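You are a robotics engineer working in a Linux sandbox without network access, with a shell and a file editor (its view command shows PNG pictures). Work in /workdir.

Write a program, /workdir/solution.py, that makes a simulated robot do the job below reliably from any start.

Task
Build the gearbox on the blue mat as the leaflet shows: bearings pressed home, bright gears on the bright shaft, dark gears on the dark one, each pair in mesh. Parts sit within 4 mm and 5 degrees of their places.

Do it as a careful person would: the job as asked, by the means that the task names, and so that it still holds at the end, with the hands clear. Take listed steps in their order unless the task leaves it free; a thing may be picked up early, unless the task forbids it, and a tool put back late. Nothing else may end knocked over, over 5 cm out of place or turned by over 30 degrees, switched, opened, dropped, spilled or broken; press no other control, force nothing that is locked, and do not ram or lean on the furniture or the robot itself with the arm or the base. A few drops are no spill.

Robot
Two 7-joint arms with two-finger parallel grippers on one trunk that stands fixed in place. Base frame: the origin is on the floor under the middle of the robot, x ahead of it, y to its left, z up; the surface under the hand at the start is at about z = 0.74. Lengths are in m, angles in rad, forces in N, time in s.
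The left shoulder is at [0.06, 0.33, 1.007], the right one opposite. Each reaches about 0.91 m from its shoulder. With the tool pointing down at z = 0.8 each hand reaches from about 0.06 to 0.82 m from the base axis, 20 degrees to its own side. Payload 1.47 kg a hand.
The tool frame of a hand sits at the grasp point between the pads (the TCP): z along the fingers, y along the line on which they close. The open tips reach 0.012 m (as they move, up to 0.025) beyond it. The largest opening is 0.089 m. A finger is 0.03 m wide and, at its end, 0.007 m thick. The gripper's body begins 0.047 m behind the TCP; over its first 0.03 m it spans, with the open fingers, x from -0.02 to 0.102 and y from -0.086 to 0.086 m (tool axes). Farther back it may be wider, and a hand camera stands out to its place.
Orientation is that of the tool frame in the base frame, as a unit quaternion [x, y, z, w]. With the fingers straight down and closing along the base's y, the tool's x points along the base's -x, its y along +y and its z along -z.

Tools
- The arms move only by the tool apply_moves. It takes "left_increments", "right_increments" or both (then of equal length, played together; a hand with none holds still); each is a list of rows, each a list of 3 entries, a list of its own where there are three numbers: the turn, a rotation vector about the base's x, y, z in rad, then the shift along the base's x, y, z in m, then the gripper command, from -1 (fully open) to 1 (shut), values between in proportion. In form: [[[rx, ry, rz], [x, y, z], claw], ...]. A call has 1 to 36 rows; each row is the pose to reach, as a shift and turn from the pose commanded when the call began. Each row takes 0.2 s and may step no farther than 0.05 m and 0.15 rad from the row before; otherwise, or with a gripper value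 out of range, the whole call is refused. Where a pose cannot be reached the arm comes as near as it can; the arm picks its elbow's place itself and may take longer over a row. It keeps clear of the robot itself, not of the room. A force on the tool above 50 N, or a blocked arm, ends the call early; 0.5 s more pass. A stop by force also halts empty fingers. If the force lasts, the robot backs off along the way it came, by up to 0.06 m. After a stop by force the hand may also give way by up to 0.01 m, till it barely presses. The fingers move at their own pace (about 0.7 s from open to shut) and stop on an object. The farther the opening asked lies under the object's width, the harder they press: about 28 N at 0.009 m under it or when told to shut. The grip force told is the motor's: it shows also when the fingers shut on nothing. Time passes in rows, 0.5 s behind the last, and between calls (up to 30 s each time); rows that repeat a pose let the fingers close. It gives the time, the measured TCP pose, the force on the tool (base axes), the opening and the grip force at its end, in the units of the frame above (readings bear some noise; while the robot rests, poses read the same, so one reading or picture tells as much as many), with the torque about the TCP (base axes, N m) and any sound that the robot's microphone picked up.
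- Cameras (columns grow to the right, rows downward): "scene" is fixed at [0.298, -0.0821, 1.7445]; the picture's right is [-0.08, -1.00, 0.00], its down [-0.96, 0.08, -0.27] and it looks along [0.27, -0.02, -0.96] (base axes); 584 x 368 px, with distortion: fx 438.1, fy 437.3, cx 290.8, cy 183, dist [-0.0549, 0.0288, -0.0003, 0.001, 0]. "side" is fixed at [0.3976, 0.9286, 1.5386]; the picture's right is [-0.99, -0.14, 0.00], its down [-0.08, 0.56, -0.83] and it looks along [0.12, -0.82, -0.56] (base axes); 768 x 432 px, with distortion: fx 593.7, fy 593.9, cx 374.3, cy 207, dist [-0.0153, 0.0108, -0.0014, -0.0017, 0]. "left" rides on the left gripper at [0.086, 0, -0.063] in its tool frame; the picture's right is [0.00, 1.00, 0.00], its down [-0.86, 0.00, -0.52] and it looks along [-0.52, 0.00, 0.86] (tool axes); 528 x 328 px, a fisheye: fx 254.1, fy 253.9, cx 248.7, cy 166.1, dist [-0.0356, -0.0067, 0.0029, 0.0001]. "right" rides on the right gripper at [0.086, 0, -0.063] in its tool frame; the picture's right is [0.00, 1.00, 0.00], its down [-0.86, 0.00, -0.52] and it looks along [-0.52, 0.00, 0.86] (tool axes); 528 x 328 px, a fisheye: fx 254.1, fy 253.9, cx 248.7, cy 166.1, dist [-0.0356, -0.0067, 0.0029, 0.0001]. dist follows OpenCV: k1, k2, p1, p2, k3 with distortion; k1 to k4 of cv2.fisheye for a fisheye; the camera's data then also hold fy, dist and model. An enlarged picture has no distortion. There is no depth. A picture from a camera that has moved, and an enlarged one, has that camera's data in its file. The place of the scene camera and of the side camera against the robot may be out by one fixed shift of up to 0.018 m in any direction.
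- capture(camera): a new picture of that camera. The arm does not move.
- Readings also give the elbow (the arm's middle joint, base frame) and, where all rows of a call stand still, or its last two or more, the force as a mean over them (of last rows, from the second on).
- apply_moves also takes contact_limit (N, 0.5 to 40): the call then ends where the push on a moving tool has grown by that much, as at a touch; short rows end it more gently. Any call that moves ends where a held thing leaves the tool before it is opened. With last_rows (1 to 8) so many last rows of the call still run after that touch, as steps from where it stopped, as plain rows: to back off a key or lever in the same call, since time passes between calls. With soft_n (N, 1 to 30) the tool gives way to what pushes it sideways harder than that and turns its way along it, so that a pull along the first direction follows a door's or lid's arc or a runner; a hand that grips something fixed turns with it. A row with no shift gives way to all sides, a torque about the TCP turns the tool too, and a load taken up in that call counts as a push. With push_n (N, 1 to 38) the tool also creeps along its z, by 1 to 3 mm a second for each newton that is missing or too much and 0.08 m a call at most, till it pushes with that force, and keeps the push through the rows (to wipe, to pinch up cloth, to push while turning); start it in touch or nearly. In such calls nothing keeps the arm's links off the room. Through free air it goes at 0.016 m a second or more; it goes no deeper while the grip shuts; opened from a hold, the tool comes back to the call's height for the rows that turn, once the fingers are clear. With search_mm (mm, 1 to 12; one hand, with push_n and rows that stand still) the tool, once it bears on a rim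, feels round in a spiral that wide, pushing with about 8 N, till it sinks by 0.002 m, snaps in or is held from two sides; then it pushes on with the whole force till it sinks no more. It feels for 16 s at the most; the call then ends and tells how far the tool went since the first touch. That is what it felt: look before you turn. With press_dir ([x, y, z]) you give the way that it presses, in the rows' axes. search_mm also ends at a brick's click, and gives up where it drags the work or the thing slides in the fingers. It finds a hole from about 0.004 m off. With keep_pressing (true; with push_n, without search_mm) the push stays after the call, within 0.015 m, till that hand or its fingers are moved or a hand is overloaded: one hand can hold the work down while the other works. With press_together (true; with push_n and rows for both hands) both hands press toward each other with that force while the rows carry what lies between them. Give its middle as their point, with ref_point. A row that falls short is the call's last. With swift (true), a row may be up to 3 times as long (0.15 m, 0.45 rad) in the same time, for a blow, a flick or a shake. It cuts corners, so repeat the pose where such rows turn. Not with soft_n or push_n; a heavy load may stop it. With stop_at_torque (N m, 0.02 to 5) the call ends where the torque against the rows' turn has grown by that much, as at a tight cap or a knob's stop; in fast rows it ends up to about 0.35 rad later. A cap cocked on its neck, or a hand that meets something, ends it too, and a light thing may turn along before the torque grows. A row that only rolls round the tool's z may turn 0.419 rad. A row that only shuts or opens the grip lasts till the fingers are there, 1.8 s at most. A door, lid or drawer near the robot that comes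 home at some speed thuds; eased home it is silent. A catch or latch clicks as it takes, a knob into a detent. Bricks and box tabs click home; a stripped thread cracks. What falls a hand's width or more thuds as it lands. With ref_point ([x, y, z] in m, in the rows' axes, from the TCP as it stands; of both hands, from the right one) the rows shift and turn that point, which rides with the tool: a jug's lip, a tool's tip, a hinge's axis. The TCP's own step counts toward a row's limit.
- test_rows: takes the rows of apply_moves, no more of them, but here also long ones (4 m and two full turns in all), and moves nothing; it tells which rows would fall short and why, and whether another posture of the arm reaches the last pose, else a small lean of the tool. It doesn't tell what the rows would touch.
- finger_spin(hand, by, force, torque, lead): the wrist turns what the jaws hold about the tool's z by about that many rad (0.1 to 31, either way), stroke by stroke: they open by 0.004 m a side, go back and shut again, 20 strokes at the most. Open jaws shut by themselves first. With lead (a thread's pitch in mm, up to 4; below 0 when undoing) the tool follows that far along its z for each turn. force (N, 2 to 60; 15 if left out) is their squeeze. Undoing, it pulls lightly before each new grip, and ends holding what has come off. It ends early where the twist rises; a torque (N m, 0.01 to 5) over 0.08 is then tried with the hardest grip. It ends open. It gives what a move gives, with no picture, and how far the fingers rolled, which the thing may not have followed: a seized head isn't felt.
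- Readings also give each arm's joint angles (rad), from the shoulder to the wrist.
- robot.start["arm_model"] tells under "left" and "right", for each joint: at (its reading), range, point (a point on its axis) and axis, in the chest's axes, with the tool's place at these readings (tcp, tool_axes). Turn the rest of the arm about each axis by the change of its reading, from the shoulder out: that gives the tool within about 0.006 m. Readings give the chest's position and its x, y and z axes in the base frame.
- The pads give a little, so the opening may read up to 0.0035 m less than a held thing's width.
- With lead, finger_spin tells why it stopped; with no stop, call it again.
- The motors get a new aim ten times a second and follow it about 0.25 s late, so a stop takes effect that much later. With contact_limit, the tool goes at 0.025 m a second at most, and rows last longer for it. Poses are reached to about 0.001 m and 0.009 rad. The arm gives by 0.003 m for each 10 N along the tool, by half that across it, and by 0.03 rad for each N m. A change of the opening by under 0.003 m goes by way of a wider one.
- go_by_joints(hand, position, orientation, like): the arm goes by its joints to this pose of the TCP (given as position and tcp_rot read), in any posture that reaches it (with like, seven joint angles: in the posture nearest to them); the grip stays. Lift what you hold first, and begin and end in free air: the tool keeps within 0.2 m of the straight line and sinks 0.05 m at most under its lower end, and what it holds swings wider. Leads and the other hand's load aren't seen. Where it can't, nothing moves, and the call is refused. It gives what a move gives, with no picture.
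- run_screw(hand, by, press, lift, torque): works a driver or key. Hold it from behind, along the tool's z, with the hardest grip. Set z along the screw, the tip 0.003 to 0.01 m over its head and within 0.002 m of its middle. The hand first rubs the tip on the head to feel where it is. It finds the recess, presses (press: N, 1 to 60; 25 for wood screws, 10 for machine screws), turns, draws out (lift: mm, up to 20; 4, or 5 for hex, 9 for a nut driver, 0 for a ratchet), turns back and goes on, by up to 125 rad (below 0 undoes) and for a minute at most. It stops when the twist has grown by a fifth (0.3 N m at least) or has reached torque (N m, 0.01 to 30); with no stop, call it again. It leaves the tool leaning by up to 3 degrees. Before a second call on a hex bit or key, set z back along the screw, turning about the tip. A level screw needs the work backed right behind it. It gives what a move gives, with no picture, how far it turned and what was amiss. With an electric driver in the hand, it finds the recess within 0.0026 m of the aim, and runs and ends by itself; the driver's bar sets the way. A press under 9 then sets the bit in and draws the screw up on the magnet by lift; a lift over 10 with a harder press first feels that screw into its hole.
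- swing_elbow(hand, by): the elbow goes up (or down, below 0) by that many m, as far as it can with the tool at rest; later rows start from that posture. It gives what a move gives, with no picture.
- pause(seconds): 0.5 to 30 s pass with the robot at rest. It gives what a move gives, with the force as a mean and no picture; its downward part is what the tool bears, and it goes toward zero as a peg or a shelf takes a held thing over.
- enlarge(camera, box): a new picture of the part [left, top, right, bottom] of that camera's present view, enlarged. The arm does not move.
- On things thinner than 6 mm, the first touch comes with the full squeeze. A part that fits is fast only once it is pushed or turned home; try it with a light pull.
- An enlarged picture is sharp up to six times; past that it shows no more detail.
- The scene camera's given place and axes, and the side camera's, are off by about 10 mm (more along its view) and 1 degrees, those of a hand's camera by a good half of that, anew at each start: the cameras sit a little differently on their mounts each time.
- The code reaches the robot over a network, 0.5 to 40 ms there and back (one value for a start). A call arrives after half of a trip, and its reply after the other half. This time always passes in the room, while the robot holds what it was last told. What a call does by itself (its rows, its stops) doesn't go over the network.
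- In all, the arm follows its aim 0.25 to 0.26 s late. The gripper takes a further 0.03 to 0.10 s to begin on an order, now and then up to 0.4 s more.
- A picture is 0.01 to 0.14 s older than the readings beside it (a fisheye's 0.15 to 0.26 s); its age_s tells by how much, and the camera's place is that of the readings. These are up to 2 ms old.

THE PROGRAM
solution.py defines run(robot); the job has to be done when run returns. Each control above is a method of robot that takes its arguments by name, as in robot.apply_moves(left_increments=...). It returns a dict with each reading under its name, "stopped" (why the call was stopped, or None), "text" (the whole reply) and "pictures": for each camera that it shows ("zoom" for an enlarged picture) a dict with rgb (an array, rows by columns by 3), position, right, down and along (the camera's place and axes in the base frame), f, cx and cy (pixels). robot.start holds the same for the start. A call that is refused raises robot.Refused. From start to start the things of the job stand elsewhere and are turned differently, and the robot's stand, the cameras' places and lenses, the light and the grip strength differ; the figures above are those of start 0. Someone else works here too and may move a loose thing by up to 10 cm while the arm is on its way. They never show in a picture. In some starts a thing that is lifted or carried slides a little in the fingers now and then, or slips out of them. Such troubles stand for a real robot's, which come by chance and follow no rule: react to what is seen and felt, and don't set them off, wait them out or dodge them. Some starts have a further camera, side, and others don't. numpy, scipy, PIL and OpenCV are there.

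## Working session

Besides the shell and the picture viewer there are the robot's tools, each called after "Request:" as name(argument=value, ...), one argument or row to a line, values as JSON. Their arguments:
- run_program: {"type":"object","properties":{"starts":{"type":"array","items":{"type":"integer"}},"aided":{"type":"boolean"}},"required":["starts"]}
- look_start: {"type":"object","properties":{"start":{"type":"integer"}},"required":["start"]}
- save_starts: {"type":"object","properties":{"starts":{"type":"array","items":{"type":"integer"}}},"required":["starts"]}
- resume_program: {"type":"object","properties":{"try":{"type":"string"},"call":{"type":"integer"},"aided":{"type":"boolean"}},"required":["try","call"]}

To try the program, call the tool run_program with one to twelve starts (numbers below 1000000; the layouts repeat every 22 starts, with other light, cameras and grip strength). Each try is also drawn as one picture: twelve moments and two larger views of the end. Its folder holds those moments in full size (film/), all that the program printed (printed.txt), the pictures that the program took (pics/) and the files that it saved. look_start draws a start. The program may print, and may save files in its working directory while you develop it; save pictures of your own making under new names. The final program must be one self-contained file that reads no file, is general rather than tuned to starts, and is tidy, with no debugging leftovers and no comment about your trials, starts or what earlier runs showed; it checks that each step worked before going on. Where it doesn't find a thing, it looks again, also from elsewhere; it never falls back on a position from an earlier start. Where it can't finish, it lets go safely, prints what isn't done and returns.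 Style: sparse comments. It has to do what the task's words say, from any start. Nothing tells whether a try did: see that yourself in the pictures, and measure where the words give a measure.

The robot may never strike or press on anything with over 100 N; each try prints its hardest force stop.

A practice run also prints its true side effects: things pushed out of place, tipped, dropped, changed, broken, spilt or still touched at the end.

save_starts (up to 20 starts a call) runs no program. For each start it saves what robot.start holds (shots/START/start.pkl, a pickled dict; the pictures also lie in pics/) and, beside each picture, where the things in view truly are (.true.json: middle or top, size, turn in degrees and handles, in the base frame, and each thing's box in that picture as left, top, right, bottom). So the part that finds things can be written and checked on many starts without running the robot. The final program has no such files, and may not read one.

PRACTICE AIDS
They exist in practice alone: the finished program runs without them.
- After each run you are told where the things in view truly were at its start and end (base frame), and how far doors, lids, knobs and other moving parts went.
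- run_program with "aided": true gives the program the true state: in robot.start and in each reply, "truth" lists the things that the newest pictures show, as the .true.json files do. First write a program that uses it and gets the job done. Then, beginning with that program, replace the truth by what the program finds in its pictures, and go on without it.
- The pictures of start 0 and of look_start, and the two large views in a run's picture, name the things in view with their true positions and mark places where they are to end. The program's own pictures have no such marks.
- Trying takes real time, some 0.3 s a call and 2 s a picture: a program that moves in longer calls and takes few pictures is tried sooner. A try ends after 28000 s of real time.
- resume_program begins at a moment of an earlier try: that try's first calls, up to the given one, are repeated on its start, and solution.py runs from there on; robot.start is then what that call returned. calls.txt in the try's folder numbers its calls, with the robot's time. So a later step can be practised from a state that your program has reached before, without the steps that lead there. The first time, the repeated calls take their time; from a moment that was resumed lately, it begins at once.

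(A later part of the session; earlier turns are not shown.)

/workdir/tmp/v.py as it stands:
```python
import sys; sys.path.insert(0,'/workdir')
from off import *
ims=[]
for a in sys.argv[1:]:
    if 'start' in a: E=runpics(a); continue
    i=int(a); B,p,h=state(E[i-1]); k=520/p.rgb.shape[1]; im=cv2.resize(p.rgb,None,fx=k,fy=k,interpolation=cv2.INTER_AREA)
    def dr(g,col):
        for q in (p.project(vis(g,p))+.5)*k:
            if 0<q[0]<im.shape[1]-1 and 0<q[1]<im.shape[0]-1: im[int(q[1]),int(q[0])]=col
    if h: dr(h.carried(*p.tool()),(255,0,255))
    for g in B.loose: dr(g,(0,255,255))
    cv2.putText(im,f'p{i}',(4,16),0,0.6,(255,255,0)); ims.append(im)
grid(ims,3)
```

Request:
run_program(
  starts=[12,13,16,17,18,19,20],
  aided=true,
)

```text
start 12: the program ran to its end; ended at 867 s after 587 calls; force stops 0; side effects: none; picture: runs/028_start12/film.png
truly, at the start (base frame, m): long bright shaft middle [0.723, -0.307, 0.796], turned -88.0 degrees; dark shaft middle [0.725, -0.353, 0.791], turned -88.0 degrees; short yellow-plated spindle middle [0.708, -0.12, 0.771], turned -157.0 degrees; shift drum middle [0.613, -0.276, 0.782], turned 178.0 degrees; bronze thrust collar middle [0.363, -0.328, 0.744], turned 136.0 degrees; hollow dowel middle [0.458, -0.149, 0.75], turned -11.0 degrees; bronze thrust collar middle [0.577, -0.397, 0.744], turned 95.0 degrees; hollow dowel middle [0.828, -0.424, 0.75], turned -121.0 degrees; bright red-ringed gear middle [0.439, 0.049, 0.746], turned -158.0 degrees; dark red-ringed gear middle [0.692, 0.226, 0.746], turned -1.0 degrees; bright yellow-ringed gear middle [0.53, 0.227, 0.746], turned 41.0 degrees; dark yellow-ringed gear middle [0.495, 0.114, 0.746], turned 15.0 degrees; bright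 green-ringed gear middle [0.598, 0.06, 0.746], turned 98.0 degrees; dark green-ringed gear middle [0.702, 0.012, 0.746], turned 65.0 degrees; bright blue-ringed gear middle [0.477, -0.232, 0.746], turned 52.0 degrees; dark blue-ringed gear middle [0.453, 0.186, 0.746], turned -8.0 degrees
truly, at the end (base frame, m): long bright shaft middle [0.604, -0.13, 0.813], turned -87.0 degrees; dark shaft middle [0.604, -0.169, 0.808], turned -86.0 degrees; short yellow-plated spindle middle [0.631, -0.208, 0.793], turned -166.0 degrees; shift drum middle [0.654, -0.145, 0.804], turned -144.0 degrees; bronze thrust collar middle [0.604, -0.169, 0.837], turned 148.0 degrees; hollow dowel middle [0.563, -0.106, 0.795], turned -2.0 degrees; bronze thrust collar middle [0.604, -0.129, 0.837], turned -121.0 degrees; hollow dowel middle [0.659, -0.23, 0.795], turned 27.0 degrees; bright red-ringed gear middle [0.604, -0.129, 0.791], turned -146.0 degrees; dark red-ringed gear middle [0.604, -0.169, 0.791], turned 28.0 degrees; bright yellow-ringed gear middle [0.604, -0.129, 0.803], turned 59.0 degrees; dark yellow-ringed gear middle [0.604, -0.169, 0.803], turned -23.0 degrees; bright green-ringed gear middle [0.604, -0.129, 0.815], turned 96.0 degrees; dark green-ringed gear middle [0.604, -0.169, 0.815], turned -11.0 degrees; bright blue-ringed gear middle [0.604, -0.13, 0.827], turned 10.0 degrees; dark blue-ringed gear middle [0.604, -0.17, 0.827], turned -60.0 degrees
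The kick pinion: it is not where it was seen.
The collar: the right arm was stopped on its way: stopped (right hand): the held thing left the tool; the commanded pose is now the measured one.
The gearbox is built.

start 13: the program ran to its end; ended at 772 s after 557 calls; force stops 0; side effects: none; picture: runs/028_start13/film.png
truly, at the start (base frame, m): long bright shaft middle [0.724, -0.339, 0.796], turned -88.0 degrees; dark shaft middle [0.726, -0.385, 0.791], turned -88.0 degrees; short yellow-plated spindle middle [0.625, -0.453, 0.771], turned 36.0 degrees; shift drum middle [0.456, -0.44, 0.782], turned -84.0 degrees; bronze thrust collar middle [0.828, -0.418, 0.744], turned -19.0 degrees; hollow dowel middle [0.62, -0.363, 0.75], turned -2.0 degrees; bronze thrust collar middle [0.596, -0.295, 0.744], turned -91.0 degrees; hollow dowel middle [0.495, -0.284, 0.75], turned 159.0 degrees; bright red-ringed gear middle [0.736, -0.23, 0.746], turned 103.0 degrees; dark red-ringed gear middle [0.315, 0.076, 0.746], turned 89.0 degrees; bright yellow-ringed gear middle [0.532, -0.135, 0.746], turned 114.0 degrees; dark yellow-ringed gear middle [0.618, 0.092, 0.746], turned 86.0 degrees; bright green-ringed gear middle [0.677, 0.198, 0.746], turned -17.0 degrees; dark green-ringed gear middle [0.513, 0.064, 0.746], turned 123.0 degrees; bright blue-ringed gear middle [0.421, 0.048, 0.746], turned 2.0 degrees; dark blue-ringed gear middle [0.695, 0.044, 0.746], turned -71.0 degrees
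truly, at the end (base frame, m): long bright shaft middle [0.604, -0.13, 0.813], turned -87.0 degrees; dark shaft middle [0.604, -0.169, 0.808], turned -88.0 degrees; short yellow-plated spindle middle [0.631, -0.209, 0.793], turned 36.0 degrees; shift drum middle [0.654, -0.145, 0.804], turned -121.0 degrees; bronze thrust collar middle [0.604, -0.169, 0.837], turned -4.0 degrees; hollow dowel middle [0.659, -0.23, 0.795], turned -7.0 degrees; bronze thrust collar middle [0.604, -0.13, 0.837], turned -91.0 degrees; hollow dowel middle [0.563, -0.106, 0.795], turned 159.0 degrees; bright red-ringed gear middle [0.604, -0.13, 0.791], turned 96.0 degrees; dark red-ringed gear middle [0.604, -0.169, 0.791], turned 89.0 degrees; bright yellow-ringed gear middle [0.604, -0.13, 0.803], turned 79.0 degrees; dark yellow-ringed gear middle [0.604, -0.169, 0.803], turned 85.0 degrees; bright green-ringed gear middle [0.604, -0.13, 0.815], turned -174.0 degrees; dark green-ringed gear middle [0.604, -0.169, 0.815], turned 78.0 degrees; bright blue-ringed gear middle [0.604, -0.13, 0.827], turned -13.0 degrees; dark blue-ringed gear middle [0.604, -0.17, 0.827], turned -3.0 degrees
The gearbox is built.

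start 16: the program ran to its end; ended at 800 s after 569 calls; force stops 0; side effects: none; picture: runs/028_start16/film.png
truly, at the start (base frame, m): long bright shaft middle [0.695, -0.268, 0.796], turned -89.0 degrees; dark shaft middle [0.697, -0.314, 0.791], turned -89.0 degrees; short yellow-plated spindle middle [0.49, -0.211, 0.771], turned 160.0 degrees; shift drum middle [0.531, -0.375, 0.782], turned 59.0 degrees; bronze thrust collar middle [0.555, -0.423, 0.744], turned 146.0 degrees; hollow dowel middle [0.641, -0.509, 0.75], turned 158.0 degrees; bronze thrust collar middle [0.401, -0.418, 0.744], turned 18.0 degrees; hollow dowel middle [0.58, -0.382, 0.75], turned -28.0 degrees; bright red-ringed gear middle [0.722, 0.028, 0.746], turned -3.0 degrees; dark red-ringed gear middle [0.599, 0.174, 0.746], turned 46.0 degrees; bright yellow-ringed gear middle [0.459, -0.083, 0.746], turned -51.0 degrees; dark yellow-ringed gear middle [0.612, 0.079, 0.746], turned -34.0 degrees; bright green-ringed gear middle [0.691, 0.135, 0.746], turned -153.0 degrees; dark green-ringed gear middle [0.587, -0.314, 0.746], turned 177.0 degrees; bright blue-ringed gear middle [0.722, -0.159, 0.746], turned 20.0 degrees; dark blue-ringed gear middle [0.387, -0.041, 0.746], turned -158.0 degrees
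truly, at the end (base frame, m): long bright shaft middle [0.604, -0.13, 0.813], turned -88.0 degrees; dark shaft middle [0.604, -0.169, 0.808], turned -90.0 degrees; short yellow-plated spindle middle [0.631, -0.208, 0.793], turned 167.0 degrees; shift drum middle [0.654, -0.145, 0.804], turned 45.0 degrees; bronze thrust collar middle [0.604, -0.13, 0.837], turned 148.0 degrees; hollow dowel middle [0.659, -0.23, 0.795], turned 19.0 degrees; bronze thrust collar middle [0.604, -0.169, 0.837], turned 3.0 degrees; hollow dowel middle [0.563, -0.106, 0.795], turned -38.0 degrees; bright red-ringed gear middle [0.605, -0.13, 0.791], turned 68.0 degrees; dark red-ringed gear middle [0.604, -0.169, 0.791], turned 144.0 degrees; bright yellow-ringed gear middle [0.604, -0.13, 0.803], turned -55.0 degrees; dark yellow-ringed gear middle [0.604, -0.169, 0.803], turned -5.0 degrees; bright green-ringed gear middle [0.604, -0.13, 0.815], turned 67.0 degrees; dark green-ringed gear middle [0.604, -0.169, 0.815], turned 176.0 degrees; bright blue-ringed gear middle [0.604, -0.13, 0.827], turned 37.0 degrees; dark blue-ringed gear middle [0.604, -0.17, 0.827], turned -112.0 degrees
The gearbox is built.

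start 17: the program ran to its end; ended at 881 s after 622 calls; force stops 0; side effects: none; picture: runs/028_start17/film.png
truly, at the start (base frame, m): long bright shaft middle [0.717, -0.294, 0.796], turned -85.0 degrees; dark shaft middle [0.721, -0.34, 0.791], turned -85.0 degrees; short yellow-plated spindle middle [0.421, -0.287, 0.771], turned 31.0 degrees; shift drum middle [0.614, -0.488, 0.782], turned -81.0 degrees; bronze thrust collar middle [0.42, -0.232, 0.744], turned -124.0 degrees; bronze thrust collar middle [0.588, -0.352, 0.744], turned -103.0 degrees; hollow dowel middle [0.783, -0.395, 0.75], turned 130.0 degrees; bright red-ringed gear middle [0.607, -0.263, 0.746], turned 132.0 degrees; dark red-ringed gear middle [0.444, 0.004, 0.746], turned -2.0 degrees; bright yellow-ringed gear middle [0.654, 0.098, 0.746], turned 100.0 degrees; dark yellow-ringed gear middle [0.571, 0.033, 0.746], turned 100.0 degrees; bright green-ringed gear middle [0.683, 0.02, 0.746], turned -100.0 degrees; dark green-ringed gear middle [0.719, 0.104, 0.746], turned 68.0 degrees; bright blue-ringed gear middle [0.454, 0.087, 0.746], turned 132.0 degrees; dark blue-ringed gear middle [0.464, 0.178, 0.746], turned -54.0 degrees; white-ringed kick pinion middle [0.586, 0.153, 0.746], turned -178.0 degrees
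truly, at the end (base frame, m): long bright shaft middle [0.604, -0.13, 0.813], turned -84.0 degrees; dark shaft middle [0.604, -0.169, 0.808], turned -77.0 degrees; short yellow-plated spindle middle [0.631, -0.208, 0.793], turned 31.0 degrees; shift drum middle [0.654, -0.145, 0.804], turned -179.0 degrees; bronze thrust collar middle [0.604, -0.17, 0.837], turned -111.0 degrees; hollow dowel middle [0.563, -0.106, 0.795], turned 129.0 degrees; bronze thrust collar middle [0.604, -0.13, 0.837], turned -103.0 degrees; hollow dowel middle [0.659, -0.23, 0.795], turned 116.0 degrees; bright red-ringed gear middle [0.604, -0.129, 0.791], turned 131.0 degrees; dark red-ringed gear middle [0.604, -0.17, 0.791], turned 52.0 degrees; bright yellow-ringed gear middle [0.604, -0.13, 0.803], turned 112.0 degrees; dark yellow-ringed gear middle [0.604, -0.17, 0.803], turned 64.0 degrees; bright green-ringed gear middle [0.604, -0.129, 0.815], turned -122.0 degrees; dark green-ringed gear middle [0.604, -0.17, 0.815], turned -102.0 degrees; bright blue-ringed gear middle [0.604, -0.129, 0.827], turned 127.0 degrees; dark blue-ringed gear middle [0.604, -0.169, 0.827], turned -85.0 degrees
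The dark red gear: the right arm was stopped on its way: stopped (right hand): the held thing left the tool; the commanded pose is now the measured one.
The gearbox is built.

start 18: the program ran to its end; ended at 1063 s after 622 calls; force stops 0; side effects: none; picture: runs/028_start18/film.png
truly, at the start (base frame, m): long bright shaft middle [0.728, -0.301, 0.796], turned -89.0 degrees; dark shaft middle [0.729, -0.347, 0.791], turned -89.0 degrees; short yellow-plated spindle middle [0.554, -0.332, 0.771], turned -78.0 degrees; shift drum middle [0.574, -0.404, 0.782], turned -45.0 degrees; bronze thrust collar middle [0.5, -0.365, 0.744], turned -120.0 degrees; bronze thrust collar middle [0.52, -0.421, 0.744], turned 71.0 degrees; bright red-ringed gear middle [0.482, -0.199, 0.746], turned 139.0 degrees; dark red-ringed gear middle [0.56, 0.226, 0.746], turned 4.0 degrees; bright yellow-ringed gear middle [0.719, -0.174, 0.746], turned -91.0 degrees; dark yellow-ringed gear middle [0.426, -0.106, 0.746], turned 25.0 degrees; bright green-ringed gear middle [0.745, 0.166, 0.746], turned 179.0 degrees; dark green-ringed gear middle [0.592, -0.271, 0.746], turned 52.0 degrees; bright blue-ringed gear middle [0.556, 0.06, 0.746], turned -53.0 degrees; dark blue-ringed gear middle [0.715, 0.014, 0.746], turned 45.0 degrees; white-ringed kick pinion middle [0.648, 0.193, 0.746], turned 14.0 degrees; ball bearing middle [0.518, -0.492, 0.745], turned -167.0 degrees
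truly, at the end (base frame, m): long bright shaft middle [0.604, -0.13, 0.813], turned -88.0 degrees; dark shaft middle [0.604, -0.169, 0.808], turned -89.0 degrees; short yellow-plated spindle middle [0.631, -0.209, 0.793], turned -72.0 degrees; shift drum middle [0.654, -0.145, 0.804], turned -104.0 degrees; bronze thrust collar middle [0.604, -0.13, 0.837], turned -120.0 degrees; bronze thrust collar middle [0.604, -0.169, 0.837], turned 71.0 degrees; hollow dowel middle [0.659, -0.23, 0.795], turned 57.0 degrees; bright red-ringed gear middle [0.604, -0.13, 0.791], turned 138.0 degrees; dark red-ringed gear middle [0.604, -0.169, 0.791], turned 12.0 degrees; bright yellow-ringed gear middle [0.604, -0.13, 0.803], turned -66.0 degrees; dark yellow-ringed gear middle [0.604, -0.169, 0.803], turned -12.0 degrees; bright green-ringed gear middle [0.604, -0.13, 0.815], turned -179.0 degrees; dark green-ringed gear middle [0.604, -0.17, 0.815], turned 52.0 degrees; bright blue-ringed gear middle [0.604, -0.13, 0.827], turned -53.0 degrees; dark blue-ringed gear middle [0.604, -0.17, 0.827], turned -96.0 degrees; white-ringed kick pinion middle [0.631, -0.209, 0.791], turned -92.0 degrees
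The dark blue gear: the fingers did not close on it.
The dowel: there is no room to take hold of it.
The dowel: there is no room to take hold of it.
The dowel: there is no room to take hold of it.
The dowel: there is no room to take hold of it.
The dowel: there is no room to take hold of it.
The dowel: there is no room to take hold of it.
The dowel: there is no room to take hold of it.
The dowel: there is no room to take hold of it.
The gearbox is built.

start 19: the program ran to its end; ended at 736 s after 520 calls; force stops 0; side effects: none; picture: runs/028_start19/film.png
truly, at the start (base frame, m): long bright shaft middle [0.765, -0.33, 0.796], turned -84.0 degrees; dark shaft middle [0.77, -0.376, 0.791], turned -84.0 degrees; short yellow-plated spindle middle [0.638, -0.327, 0.771], turned 126.0 degrees; shift drum middle [0.548, -0.371, 0.782], turned 80.0 degrees; bronze thrust collar middle [0.6, -0.476, 0.744], turned -1.0 degrees; hollow dowel middle [0.787, -0.528, 0.75], turned -151.0 degrees; bronze thrust collar middle [0.664, -0.504, 0.744], turned 89.0 degrees; hollow dowel middle [0.414, -0.291, 0.75], turned -93.0 degrees; bright red-ringed gear middle [0.739, 0.107, 0.746], turned -148.0 degrees; dark red-ringed gear middle [0.4, 0.024, 0.746], turned 167.0 degrees; bright yellow-ringed gear middle [0.51, -0.184, 0.746], turned 69.0 degrees; dark yellow-ringed gear middle [0.67, 0.076, 0.746], turned -80.0 degrees; bright green-ringed gear middle [0.56, 0.085, 0.746], turned 4.0 degrees; dark green-ringed gear middle [0.658, -0.014, 0.746], turned 125.0 degrees; bright blue-ringed gear middle [0.754, -0.166, 0.746], turned -20.0 degrees; dark blue-ringed gear middle [0.487, -0.079, 0.746], turned 98.0 degrees
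truly, at the end (base frame, m): long bright shaft middle [0.654, -0.18, 0.813], turned -83.0 degrees; dark shaft middle [0.654, -0.22, 0.808], turned -86.0 degrees; short yellow-plated spindle middle [0.681, -0.259, 0.793], turned 132.0 degrees; shift drum middle [0.704, -0.195, 0.804], turned 95.0 degrees; bronze thrust collar middle [0.654, -0.18, 0.837], turned -2.0 degrees; hollow dowel middle [0.709, -0.28, 0.795], turned 9.0 degrees; bronze thrust collar middle [0.654, -0.22, 0.837], turned 89.0 degrees; hollow dowel middle [0.613, -0.156, 0.795], turned -93.0 degrees; bright red-ringed gear middle [0.654, -0.18, 0.791], turned 123.0 degrees; dark red-ringed gear middle [0.654, -0.219, 0.791], turned 169.0 degrees; bright yellow-ringed gear middle [0.654, -0.18, 0.803], turned 76.0 degrees; dark yellow-ringed gear middle [0.654, -0.22, 0.803], turned -20.0 degrees; bright green-ringed gear middle [0.654, -0.18, 0.815], turned 8.0 degrees; dark green-ringed gear middle [0.654, -0.22, 0.815], turned 103.0 degrees; bright blue-ringed gear middle [0.654, -0.18, 0.827], turned 7.0 degrees; dark blue-ringed gear middle [0.654, -0.22, 0.827], turned 143.0 degrees
The gearbox is built.

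start 20: the program ran to its end; ended at 1099 s after 761 calls; force stops 0; side effects: none; picture: runs/028_start20/film.png
truly, at the start (base frame, m): long bright shaft middle [0.715, -0.313, 0.796], turned -90.0 degrees; dark shaft middle [0.715, -0.359, 0.791], turned -90.0 degrees; short yellow-plated spindle middle [0.607, -0.302, 0.771], turned 54.0 degrees; shift drum middle [0.544, -0.327, 0.782], turned 121.0 degrees; bronze thrust collar middle [0.337, -0.299, 0.744], turned -158.0 degrees; hollow dowel middle [0.606, -0.251, 0.75], turned -90.0 degrees; bronze thrust collar middle [0.886, -0.412, 0.744], turned 14.0 degrees; hollow dowel middle [0.752, -0.488, 0.75], turned -145.0 degrees; bright red-ringed gear middle [0.73, 0.194, 0.746], turned -117.0 degrees; dark red-ringed gear middle [0.46, 0.066, 0.746], turned 23.0 degrees; bright yellow-ringed gear middle [0.794, 0.198, 0.746], turned -144.0 degrees; dark yellow-ringed gear middle [0.5, -0.133, 0.746], turned -117.0 degrees; bright green-ringed gear middle [0.539, 0.183, 0.746], turned 56.0 degrees; dark green-ringed gear middle [0.617, 0.116, 0.746], turned -151.0 degrees; bright blue-ringed gear middle [0.552, 0.016, 0.746], turned -123.0 degrees; dark blue-ringed gear middle [0.667, 0.041, 0.746], turned -111.0 degrees
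truly, at the end (base frame, m): long bright shaft middle [0.604, -0.13, 0.813], turned -87.0 degrees; dark shaft middle [0.604, -0.169, 0.808], turned -90.0 degrees; short yellow-plated spindle middle [0.632, -0.208, 0.793], turned 54.0 degrees; shift drum middle [0.654, -0.145, 0.804], turned 81.0 degrees; bronze thrust collar middle [0.604, -0.13, 0.837], turned -158.0 degrees; hollow dowel middle [0.563, -0.106, 0.795], turned -96.0 degrees; bronze thrust collar middle [0.604, -0.169, 0.837], turned -90.0 degrees; hollow dowel middle [0.659, -0.23, 0.795], turned 161.0 degrees; bright red-ringed gear middle [0.604, -0.13, 0.791], turned -107.0 degrees; dark red-ringed gear middle [0.604, -0.17, 0.791], turned 31.0 degrees; bright yellow-ringed gear middle [0.604, -0.13, 0.803], turned -159.0 degrees; dark yellow-ringed gear middle [0.604, -0.169, 0.803], turned -86.0 degrees; bright green-ringed gear middle [0.604, -0.13, 0.815], turned 57.0 degrees; dark green-ringed gear middle [0.604, -0.169, 0.815], turned 153.0 degrees; bright blue-ringed gear middle [0.604, -0.13, 0.827], turned -129.0 degrees; dark blue-ringed gear middle [0.604, -0.17, 0.827], turned -168.0 degrees
The bearing: the fingers did not close on it.
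The dark shaft: it is not where it was seen.
The dowel: it would not go in.
The gearbox is built.
```

```bash
cd /workdir && grep -n "STEP dowel 0" runs/028_start18/log.txt | head; awk '/STEP dowel 0/{f=1} f' runs/028_start18/log.txt | cut -c1-230 | head -120; tail -qn1 runs/028_*/log.txt
```

```text
268:699s #494 p135 STEP dowel 0
284:762s #519 p142 STEP dowel 0
699s #494 p135 STEP dowel 0
702s #496 p136 loose dowel(661,-99)0.71 dowel(699,-237)0.65
702s #496 p136 plan dowel@[661.2 -99.2 749.9] s0.71x5 None
702s #496 p136 PRINT The dowel: there is no room to take hold of it.
702s #496 p136 STEP dowel 1
733s #498 p137 loose dowel(661,-99)0.71 dowel(699,-238)0.65
733s #498 p137 plan dowel@[ 698.9 -237.5  749.9] s0.65x9 right c0.0 [c0.0 yaw6.15 p-0.00 o20 d0.0] [c0.0 yaw6.15 p-0.00 o14 d0.0] held[ 0.  0. 36.] p0.00 out[0. 0.] to [ 563. -106.  785.] t0.00
737s #501 p138 hover dowel@[ 699.3 -237.2  750. ] s0.68x1 [0.46 0.27 0.18]
737s #501 p138 joints [-0.03  0.    0.04 -0.   -0.04  0.    0.02] [ 0.12  0.82  0.04  1.4  -0.04  0.92 -2.84]
742s #503 p138 gripped 10.10 10.00 [-0.1 -0.1  0.1] [ 0.11  0.82  0.05  1.41 -0.05  0.92 -2.84]
742s #504 p139 held [-0.77  0.    0.81] look 0.00 [ 0.77  0.   -0.81] 0.07
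752s #513 p140 load 0.00 0.27 0.51 [-0.33  0.13 -0.1 ] -0.18
756s #515 p141 case offset [ 0.53 -0.11  0.46  0.68] 178 0.95
759s #516 p141 lowered True 1.31 [-0.07  0.21 -0.3 ] [-0.58 -0.05 -0.98]
762s #519 p142 case offset [-0.23 -0.38 -0.42  0.22] 189 0.89
762s #519 p142 above dowel@[ 563.1 -106.2  795. ] s0.50x1 [-0.03 -0.07  0.1 ]
762s #519 p142 STEP dowel 0
764s #521 p143 loose dowel(661,-99)0.73
773s #527 p146 examined dowel@[660.8 -99.  749.9] s0.73x6 -> dowel@[661.4 -99.1 749.9] s0.69x3 dowel@[661.4 -99.1 749.9] s0.68x3
773s #527 p146 plan dowel@[661.4 -99.1 749.9] s0.69x3 None
773s #527 p146 PRINT The dowel: there is no room to take hold of it.
773s #527 p146 STEP dowel 1
773s #527 p146 plan dowel@[661.4 -99.1 749.9] s0.69x3 None
773s #527 p146 PRINT The dowel: there is no room to take hold of it.
773s #527 p146 STEP dowel 2
773s #527 p146 plan dowel@[661.4 -99.1 749.9] s0.69x3 None
773s #527 p146 PRINT The dowel: there is no room to take hold of it.
773s #527 p146 STEP dowel 3
773s #527 p146 search 0 0.98 ['dowel'] 0
804s #529 p147 loose dowel(661,-99)0.69 dowel(685,-52)0.36?
804s #529 p147 search 1 0.70 ['dowel'] 1
808s #531 p148 loose dowel(661,-99)0.71
808s #531 p148 search 2 0.69 ['dowel'] 0
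811s #533 p149 loose dowel(661,-99)0.71
811s #533 p149 search 3 0.45 ['dowel'] 0
816s #535 p150 loose dowel(661,-99)0.71
816s #535 p150 search 4 0.38 ['dowel'] 0
816s #535 p150 search 5 0.36 ['dowel'] 0
816s #535 p150 search 6 0.35 ['dowel'] 0
818s #537 p151 loose dowel(661,-99)0.71
818s #537 p151 search 7 0.27 ['dowel'] 0
818s #537 p151 search 8 0.26 ['dowel'] 0
821s #539 p152 loose dowel(661,-99)0.71
821s #539 p152 search 9 0.21 ['dowel'] 0
827s #542 p153 loose dowel(661,-99)0.71
827s #542 p153 search 10 0.13 ['dowel'] 0
833s #545 p154 loose dowel(661,-99)0.71
833s #545 p154 search 11 0.11 ['dowel'] 0
836s #547 p155 loose dowel(661,-99)0.64
836s #547 p155 search 12 0.09 ['dowel'] 0
836s #547 p155 search 13 0.08 ['dowel'] 0
836s #547 p155 combed dowel~@[ 587.6 -179.2  848.5]ax[ 0.01 -1.    0.01] s0.10x3
836s #547 p155 combed
836s #547 p155 combed dowel~@[784.   64.9 764.2]ax[ 0.95 -0.06  0.31] s0.19x2
836s #547 p155 combed
836s #547 p155 combed dowel~@[ 576.1 -210.3  757.3]ax[0.78 0.38 0.5 ] s0.79x1 dowel~@[ 556.7 -147.1  792.2]ax[-0.87  0.42  0.27] s0.14x3
873s #553 p158 examined dowel~@[ 576.1 -210.3  757.3]ax[0.78 0.38 0.5 ] s0.79x1 -> dowel~@[ 575.8 -208.   757.3]ax[0.75 0.44 0.5 ] s0.20x1 dowel~@[ 575.8 -211.9  764. ]ax[0.49 0.84 0.23] s0.11x2
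873s #553 p158 search 14 0.08 ['dowel'] 0
873s #553 p158 combed dowel~@[ 830.4 -276.   817.6]ax[-0.82  0.42  0.39] s0.39x2 dowel~@[ 824.9 -256.8  820.2]ax[ 0.06  1.   -0.04] s0.23x2 dowel~@[ 820.4 -249.5  823.5]ax[-0.13 -0.95  0.3 ] s0.18x2
893s #559 p161 examined dowel~@[ 830.4 -276.   817.6]ax[-0.82  0.42  0.39] s0.39x2 -> dowel~@[ 830.7 -275.   817.6]ax[-0.88  0.28  0.39] s0.49x3 dowel~@[ 830.2 -275.3  816.4]ax[-0.78  0.33  0.53] s0.43x2
893s #559 p161 plan dowel~@[ 830.7 -275.   817.6]ax[-0.88  0.28  0.39] s0.49x3 None
893s #559 p161 PRINT The dowel: there is no room to take hold of it.
893s #559 p161 STEP dowel 4
893s #559 p161 plan dowel~@[ 830.7 -275.   817.6]ax[-0.88  0.28  0.39] s0.49x3 None
893s #559 p161 PRINT The dowel: there is no room to take hold of it.
893s #559 p161 STEP dowel 5
893s #559 p161 plan dowel~@[ 830.7 -275.   817.6]ax[-0.88  0.28  0.39] s0.49x3 None
893s #559 p161 PRINT The dowel: there is no room to take hold of it.
893s #559 p161 STEP dowel 6
893s #559 p161 plan dowel~@[ 830.7 -275.   817.6]ax[-0.88  0.28  0.39] s0.49x3 None
893s #559 p161 PRINT The dowel: there is no room to take hold of it.
893s #559 p161 STEP dowel 7
893s #559 p161 search 0 1.00 ['dowel'] 0
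925s #561 p162 loose dowel(661,-99)0.64 dowel~(831,-275)0.49
925s #561 p162 search 1 0.75 ['dowel'] 0
927s #563 p163 loose dowel(661,-99)0.64 dowel~(831,-275)0.49
927s #563 p163 search 2 0.48 ['dowel'] 0
927s #563 p163 search 3 0.46 ['dowel'] 0
930s #565 p164 loose dowel(661,-99)0.64 dowel~(831,-275)0.49
930s #565 p164 search 4 0.35 ['dowel'] 0
932s #567 p165 loose dowel(661,-99)0.64 dowel~(831,-275)0.49
932s #567 p165 search 5 0.28 ['dowel'] 0
932s #567 p165 search 6 0.27 ['dowel'] 0
936s #569 p166 loose dowel(661,-99)0.59 dowel~(831,-275)0.49
936s #569 p166 search 7 0.21 ['dowel'] 0
936s #569 p166 search 8 0.19 ['dowel'] 0
942s #572 p167 loose dowel(661,-99)0.59 dowel~(831,-275)0.49
942s #572 p167 search 9 0.13 ['dowel'] 0
948s #575 p168 loose dowel(661,-99)0.59 dowel~(831,-275)0.49
948s #575 p168 search 10 0.10 ['dowel'] 0
948s #575 p168 search 11 0.09 ['dowel'] 0
952s #577 p169 loose dowel(661,-99)0.59 dowel~(831,-275)0.49
952s #577 p169 search 12 0.08 ['dowel'] 0
952s #577 p169 combed dowel~@[ 249.4 -126.3  744.9]ax[-0.63 -0.78  0.  ] s0.01x1 dowel~@[ 187.7 -176.9  744.9]ax[0.63 0.78 0.  ] s0.00x2
952s #577 p169 combed dowel@[595.8 308.9 810.3]ax[-0.35  0.01  0.94] s0.41x1 dowel~@[548.9 254.7 759.7]ax[ 0.02  0.95 -0.3 ] s0.05x2
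969s #584 p172 examined dowel@[595.8 308.9 810.3]ax[-0.35  0.01  0.94] s0.41x1 -> dowel@[597.7 306.5 810.3]ax[-0.35  0.01  0.94] s0.01x3 dowel~@[595.9 309.2 798.5]ax[-0.99  0.07  0.12] s0.00x3
969s #584 p172 search 13 0.08 ['dowel'] 0
969s #584 p172 combed dowel~@[791.7  56.8 777.3]ax[-0.58 -0.68  0.44] s0.19x2
969s #584 p172 combed dowel~@[790.5  49.  783.6]ax[0.95 0.16 0.25] s0.22x2
969s #584 p172 combed dowel@[ 562.  -106.6  795.4]ax[0.14 0.04 0.99] s0.48x2 dowel@[ 551.9 -156.1  784.8]ax[-0.06 -0.08  1.  ] s0.34x3 dowel@[578.4 -50.7 801.4]ax[0.1  0.56 0.82] s0.30x2
996s #591 p175 examined dowel@[ 562.  -106.6  795.4]ax[0.14 0.04 0.99] s0.48x2 -> dowel@[ 562.9 -106.5  795.4]ax[0.14 0.04 0.99] s0.42x3 dowel@[ 563.5 -106.5  794.8] s0.57x3
996s #591 p175 plan dowel@[ 563.5 -106.5  794.8] s0.57x3 right c1.7 [c1.7 yaw3.43 p0.00 o20 d0.0] [c0.0 yaw3.40 p-0.00 o14 d0.0] held[ 0.  0. 36.] p0.00 out[0. 0.] to [ 660. -231.  785.] t0.00
1028s #594 p176 hover dowel@[ 563.3 -106.6  795. ] s0.58x1 [-0.17 -0.04  0.18]
1028s #594 p176 joints [-0.01  0.    0.01  0.   -0.   -0.    0.  ] [ 0.41  0.44  0.    1.91 -0.    0.8   0.13]
1034s #596 p176 gripped 9.70 10.00 [ 1.4 -3.2 -0.2] [ 0.41  0.44  0.01  1.89 -0.01  0.81  0.14]
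1034s #597 p177 held [-0.33  0.    0.76] look 0.55 [ 0.53  0.06 -1.29] 0.14
1041s #603 p178 load 0.55 0.56 0.56 [-0.17 -0.03  0.18] -0.15
1045s #605 p179 case offset [-0.2   0.09  0.51 -2.16] 67 0.98
1048s #606 p179 lowered True 8.77 [ 0.42 -0.4  -0.5 ] [ 0.37 -0.14  0.27]
1048s #608 p180 load 0.55 0.50 0.47 [ 3.56  0.06 -2.83] 2.99
1048s #609 p181 case offset [-0.19  0.21  0.36 -1.39] 58 0.95
1051s #610 p181 lowered True 8.87 [-0.02 -0.32 -0.  ] [-1.26  0.65 -0.09]
1052s #612 p182 load 0.55 0.52 0.51 [-0.24 -0.01  0.22] -0.36
1052s #613 p183 case offset [-0.16 -0.07  0.36 -1.87] 60 0.95
1054s #614 p183 lowered True 9.58 [ 0.39  0.1  -0.5 ] [-0.46 -0.45 -0.5 ]
1055s #616 p184 load 0.55 0.54 0.53 [-0.28 -0.03  0.29] -0.30
1055s #617 p185 case offset [-0.13  0.01  0.3  -1.62] 57 0.98
1058s #618 p185 lowered True -0.16 [-0.71  0.33 -0.2 ] [-0.76  0.22  0.11]
1061s #621 p186 case offset [-0.15  0.11 -0.01 -2.24] 72 0.78
1061s #621 p186 above dowel@[ 659.6 -230.5  794.9] s0.48x1 [0.1  0.2  0.04]
867s #587 p162 END real 947.46 cpu 111.29 MB 248
772s #557 p167 END real 871.63 cpu 82.62 MB 240
800s #569 p176 END real 894.56 cpu 84.33 MB 237
881s #622 p192 END real 1020.58 cpu 127.42 MB 416
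1063s #622 p186 END real 1519.75 cpu 600.40 MB 380
736s #520 p144 END real 807.03 cpu 72.64 MB 241
1099s #761 p241 END real 1240.54 cpu 199.28 MB 397
```

View /workdir/runs/028_start18/film.png

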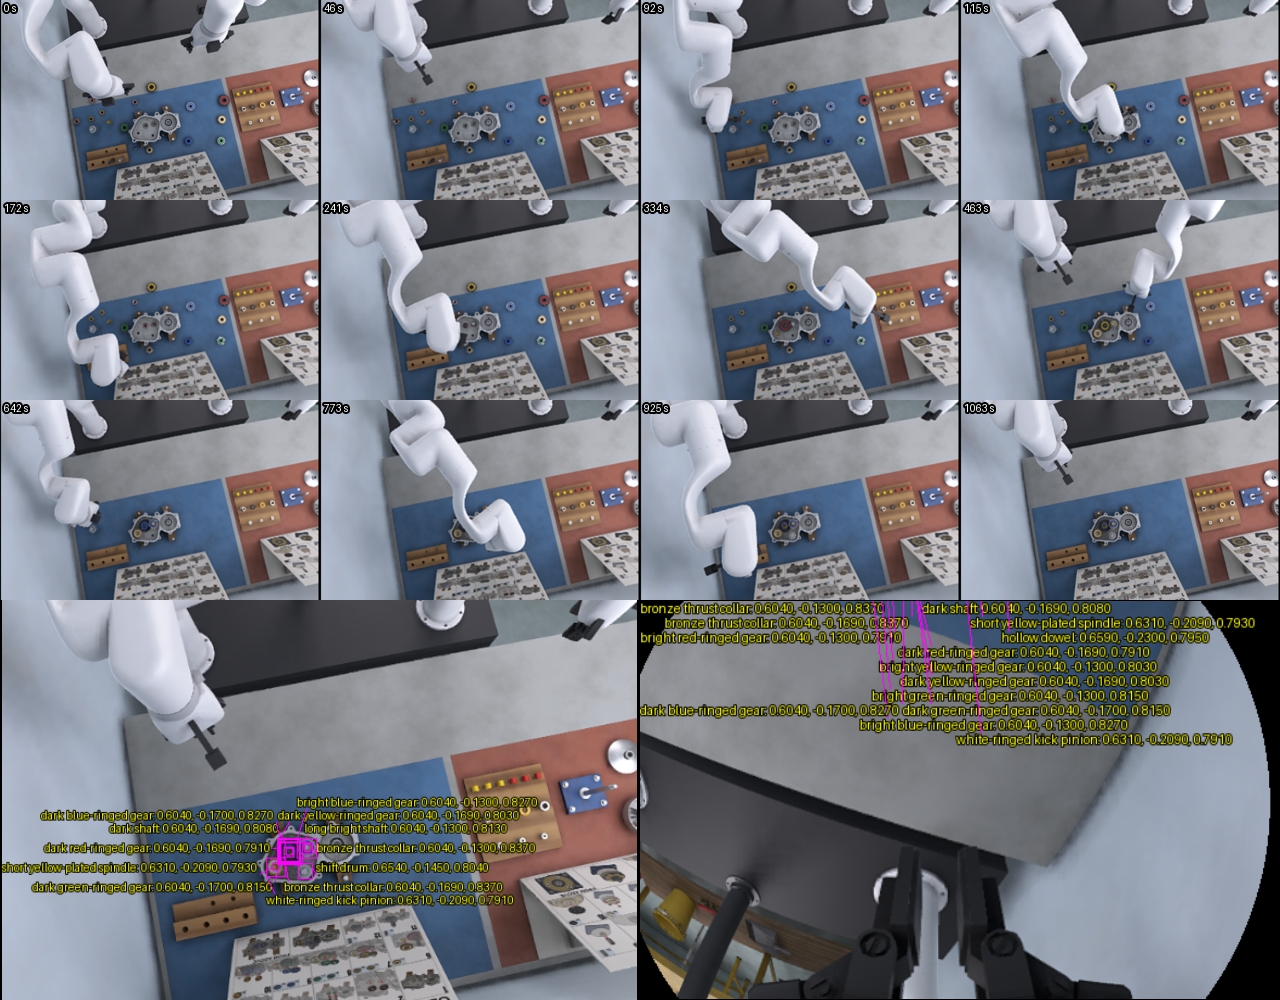

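```bash
cd /workdir && cat tmp/pl.py off.py tmp/rl.py && grep -n "dowel(661\|dowel(66" runs/028_start18/log.txt | head -3 | cut -c1-400; timeout 60 python tmp/v.py 028_start18 143 144 145 146
```

```text
exec(open('/workdir/off.py').read())
from mock import Mock
def sf(a): return f"[c{a.cost:.1f} y{math.atan2(-a.rotation[1,0],-a.rotation[0,0])%6.283:.1f} p{math.asin(-a.rotation[2,0]):.2f} d{a.drop*1e3:.0f}]"
def pf(pl,J,st): return 'NONE' if not pl else f"{pl.arm.side[0]}{'' if pl.part.kind==st.kind else ' OTHER'} {'relay t%.2f'%math.acos(pl.place.target.axis[2]) if pl.place.target.differs(J.home(st)) else ''} c{pl.cost:.1f} {sf(pl.pick)} {sf(pl.place)}"+(f" out{norm(pl.way_out)*1e3:.0f}" if pl.way_out.any() else '')
def job(n):
    J=Job(Mock(n%22,ns)); P,B=bench_for(n,J.bench); B.surveyed=True
    B.loose=[Part(KIND[a],f,x,((s,UP),)*2) for a,f,x,s in pickle.load(open(f'/workdir/tmp/loose{n}.pkl','rb')) if s>0.41]
    return J,B
if __name__=='__main__':
  for n in [int(a) for a in sys.argv[1:]]:
    J,B=job(n)
    for st in STEPS:
        ps=[p for p in B.loose if p.kind==st.kind]
        if ps:
            t=time.time(); pl=J.plan(ps[0],st); B.loose.remove(ps[0])
            print(short(ps[0]),(ps[0].foot[:2]*1e3).round(),pf(pl,J,st),round(time.time()-t,1))
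        B.fitted.append(J.home(st))
import pickle,sys,glob,json
from PIL import Image
ns=globals()
for f in ('head','util','kin','picture','case','parts','bench','sight','arm','plan','scout','job'):
    try: exec(compile(open(f'/workdir/src/{f}.py').read(),f'src/{f}.py','exec'),ns)
    except FileNotFoundError: pass
np.set_printoptions(precision=2,suppress=True,linewidth=200,legacy='1.25')
from dev import grid
def load(n,run='016'):
    L=pickle.load(open(f'/workdir/runs/{run}_start{n}/log.pkl','rb')); M={'right':Camera(),'left':Camera()}; out={}
    for e in L: out.setdefault((e['arm'],e['tag']),[]).append(Picture(e,M[e['arm']]))
    return out,M
def cal(n):
    P,M=load(n); c=pickle.load(open(f'/workdir/tmp/cal{n}.pkl','rb')); M['right'].mount=c[0]; M['left'].mount=c[1]; case=Frame(c[2]-[0,0,.054,0])
    fl=case.lay(*circle(np.array([35,-48,FLOOR]),12))[0]
    for a in M: M[a].grey=np.median(np.concatenate([e.sample(e.smooth,e.project(fl)) for e in P[a,'case']]),0)
    return P,case
def bench_for(n,B=None):
    P,c=cal(n); B=B or Bench(); B.set_case(c); B.rack=Frame(pickle.load(open(f'/workdir/tmp/rack{n}.pkl','rb'))); B.loose=[]; B.fitted=[]; return P,B
def rgbplan(p,middle,span,step):
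    px=p.project(square_grid(np.array(middle),span,step)); return (np.clip(p.sample(p.smooth,px)**2,0,255)*p.shows(px)[...,None]).astype(np.uint8)
def draw(p,pts,im=None,col=(255,0,255)):
    im=p.rgb.copy() if im is None else im
    for q in p.project(pts):
        if p.shows(q,1): im[int(round(q[1])),int(round(q[0]))]=col
    return im
def truth(n):
    T={}
    for f in glob.glob(f'/workdir/shots/{n%22}/pics/*.true.json'):
        for t in json.load(open(f))['things']: T[t['name'],tuple(np.round(t['centre'],2))]=t
    return list(T.values())
STARTS=(0,1,9,14,15,29)
def short(g): return g.kind.name.replace('bright','b').replace('dark','d').replace(' gear','').replace(' ','')+('' if g.upright else '~')
def crop(B,p,part,txt,half=None,n=180,known=None):
    q=p.project(part.centre); s=(half or max(part.kind.height*0.6,part.kind.radius*1.5))*MM*p.focus[0]/norm(p.eye-part.centre); h=n//2; k=h/s
    im=cv2.warpAffine(p.rgb,np.array([[k,0,h-k*q[0]],[0,k,h-k*q[1]]]),(n,n),flags=cv2.INTER_CUBIC)
    sh=seen_outline(B,part,p,known); pts=vis(part,p) if sh is None else sh[0]
    for u in (p.project(pts)-q)*k+h:
        if (0<u).all() and (u<n-1).all(): im[int(round(u[1])),int(round(u[0]))]=(255,0,255)
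    cv2.putText(im,txt,(2,12),0,0.4,(255,255,0)); return im
KIND={k.name:k for k in KIT}
def runpics(name):
    out=[]; f=open(f'/workdir/runs/{name}/pics.pkl','rb')
    while True:
        try: out.append(pickle.load(f))
        except Exception: return out
_B=None
def state(e):
    """bench, picture, held for a pics.pkl entry"""
    global _B
    _B=_B or Bench(); B=_B
    B.case,B.mat,B.leaflet,B.rack=[None if f is None else Frame(f) for f in e['frames']]
    mk=lambda t: Part(KIND[t[0]],t[1],t[2],t[3])
    B.loose=[mk(t) for t in e['loose']]; B.fitted=[mk(t) for t in e['fitted']]; B.surveyed=True
    c=Camera(); c.mount,c.grey=e['mount'],e['grey']
    p=Picture(dict(e,rgb=cv2.imdecode(e['jpg'],1)),c,e['opening'])
    return B,p,(mk(e['held']) if e['held'] else None)
def vis(g,p):
    a,_,s=g.outline(p.eye); return a[s>=0]
def things(e):
    T=e.get('truth') or []; return T.get('things',T) if isinstance(T,dict) else T
def trace(*a): pass
exec(open('/workdir/tmp/pl.py').read().split("if __name__")[0])
def trace(*a): pass
time.sleep=lambda t:0
rng=np.random.default_rng(int(sys.argv[1])); T0=time.time(); mode=sys.argv[3]
runs=['027_start%d'%n for n in (1,5,6,8,10,11)]+['026_start%d'%n for n in (0,2,3,7,9,14)]
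ES={}
for r in runs:
    E=runpics(r); ES[r]=[{k:v for k,v in e.items()} for e in E if e['frames'][3] is not None and len(e['loose'])+len(e['fitted'])>=18 and not e['held']][::6]; del E
cnt=bad=0
while time.time()-T0<float(sys.argv[2]):
    r=runs[rng.integers(len(runs))]; e=ES[r][rng.integers(len(ES[r]))]; B,_,_=state(e); n=int(r.split('start')[1])
    if len(B.fitted)>=19: continue
    st=STEPS[len(B.fitted)]; own=[p for p in B.loose if p.kind==st.kind]
    if not own: continue
    J=Job(Mock(n,ns)); J.bench=J.left.bench=J.right.bench=B; J.left.calibrated=J.right.calibrated=True
    B.loose.remove(own[0]); k=st.kind
    if k.long and k is not SPINDLE and k is not DRUM: continue
    for _ in range(500):
        c=B.mat.spot((rng.uniform(-420,260),rng.uniform(-380,400) if mode=='any' else rng.uniform(100,400)))
        p=Part(k,at_height(c,B.case.pose[2]),UP,((0.7,UP),)*2); g=B.solid_gap(p.skin()+0.003*UP,None,500)
        g=np.minimum(B.solid_gap(p.skin()*[1,1,0]+(B.case.pose[2]+0.012)*UP,None,500),B.solid_gap(p.skin()+0.012*UP,None,500)).min()
        if 0<g<(0.006 if mode=='any' else 1): break
    B.loose.append(p); t=time.time(); out=[]; cnt+=1; ok=False
    try:
        J.park(J.left); J.park(J.right)
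        for _ in range(3):
            pl=J.plan(p,st); out.append(pf(pl,J,st))
            if not pl: break
            arm=J.use(pl.arm); arm.set_opening(pl.pick.opening); arm.hover(pl.pick); B.loose.remove(pl.part); arm.held=pl.pick.held; arm.set_opening(max(pl.width-0.01,0)); c0=J.robot_calls=arm.robot.calls
            route=arm.route(pl.place.position+pl.place.rise*UP,pl.place.rotation,pl.place.joints); arm.hover(pl.place); out[-1]+=f' vias{len(route)-1} st{arm.robot.calls-c0}'; arm.held=None
            if not pl.place.target.differs(J.home(st)): ok=True; break
            q=pl.place.target; q=replace(q if not q.upright else Part(q.kind,at_height(q.centre,B.case.pose[2]),UP),sights=((0.5,UP),)*2); B.loose.append(q)
            if pl.part is p: p=q
    except Trouble as tr: out.append('TROUBLE '+str(tr))
    bad+=not ok
    if not ok or len(sys.argv)>4: print(r[4:],short(p),np.round(B.mat.local(c)[:2]),'wall%.0f'%(B.room_gap(Part(k,c,UP).skin()*[1,1,0]+0.76*UP).min()*1e3),'fix%.0f'%(B.fixture_gap(Part(k,c,UP).skin()).min()*1e3),' => '.join(out),round(time.time()-t),flush=True)
print('cases',cnt,'bad',bad)
3:33s #16 p7 loose dyellow(426,-106)0.95 dgreen(593,-272)0.88 dowel(661,-99)0.86? dblue(715,15)0.78 byellow(719,-175)0.72 dowel(699,-238)0.69? bred(482,-200)0.53
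4:33s #16 p7 loose dyellow(426,-106)0.95 dgreen(593,-271)0.64 dowel(661,-99)0.73 dblue(715,15)0.78 byellow(719,-175)0.69 dowel(699,-238)0.58 bred(482,-199)0.54
5:33s #16 p7 loose dyellow(426,-106)0.91 dgreen(593,-272)0.72 dowel(661,-99)0.73 dblue(715,15)0.78 byellow(719,-175)0.67 dowel(699,-238)0.68 bred(482,-199)0.51 bblue(555,61)0.79
```

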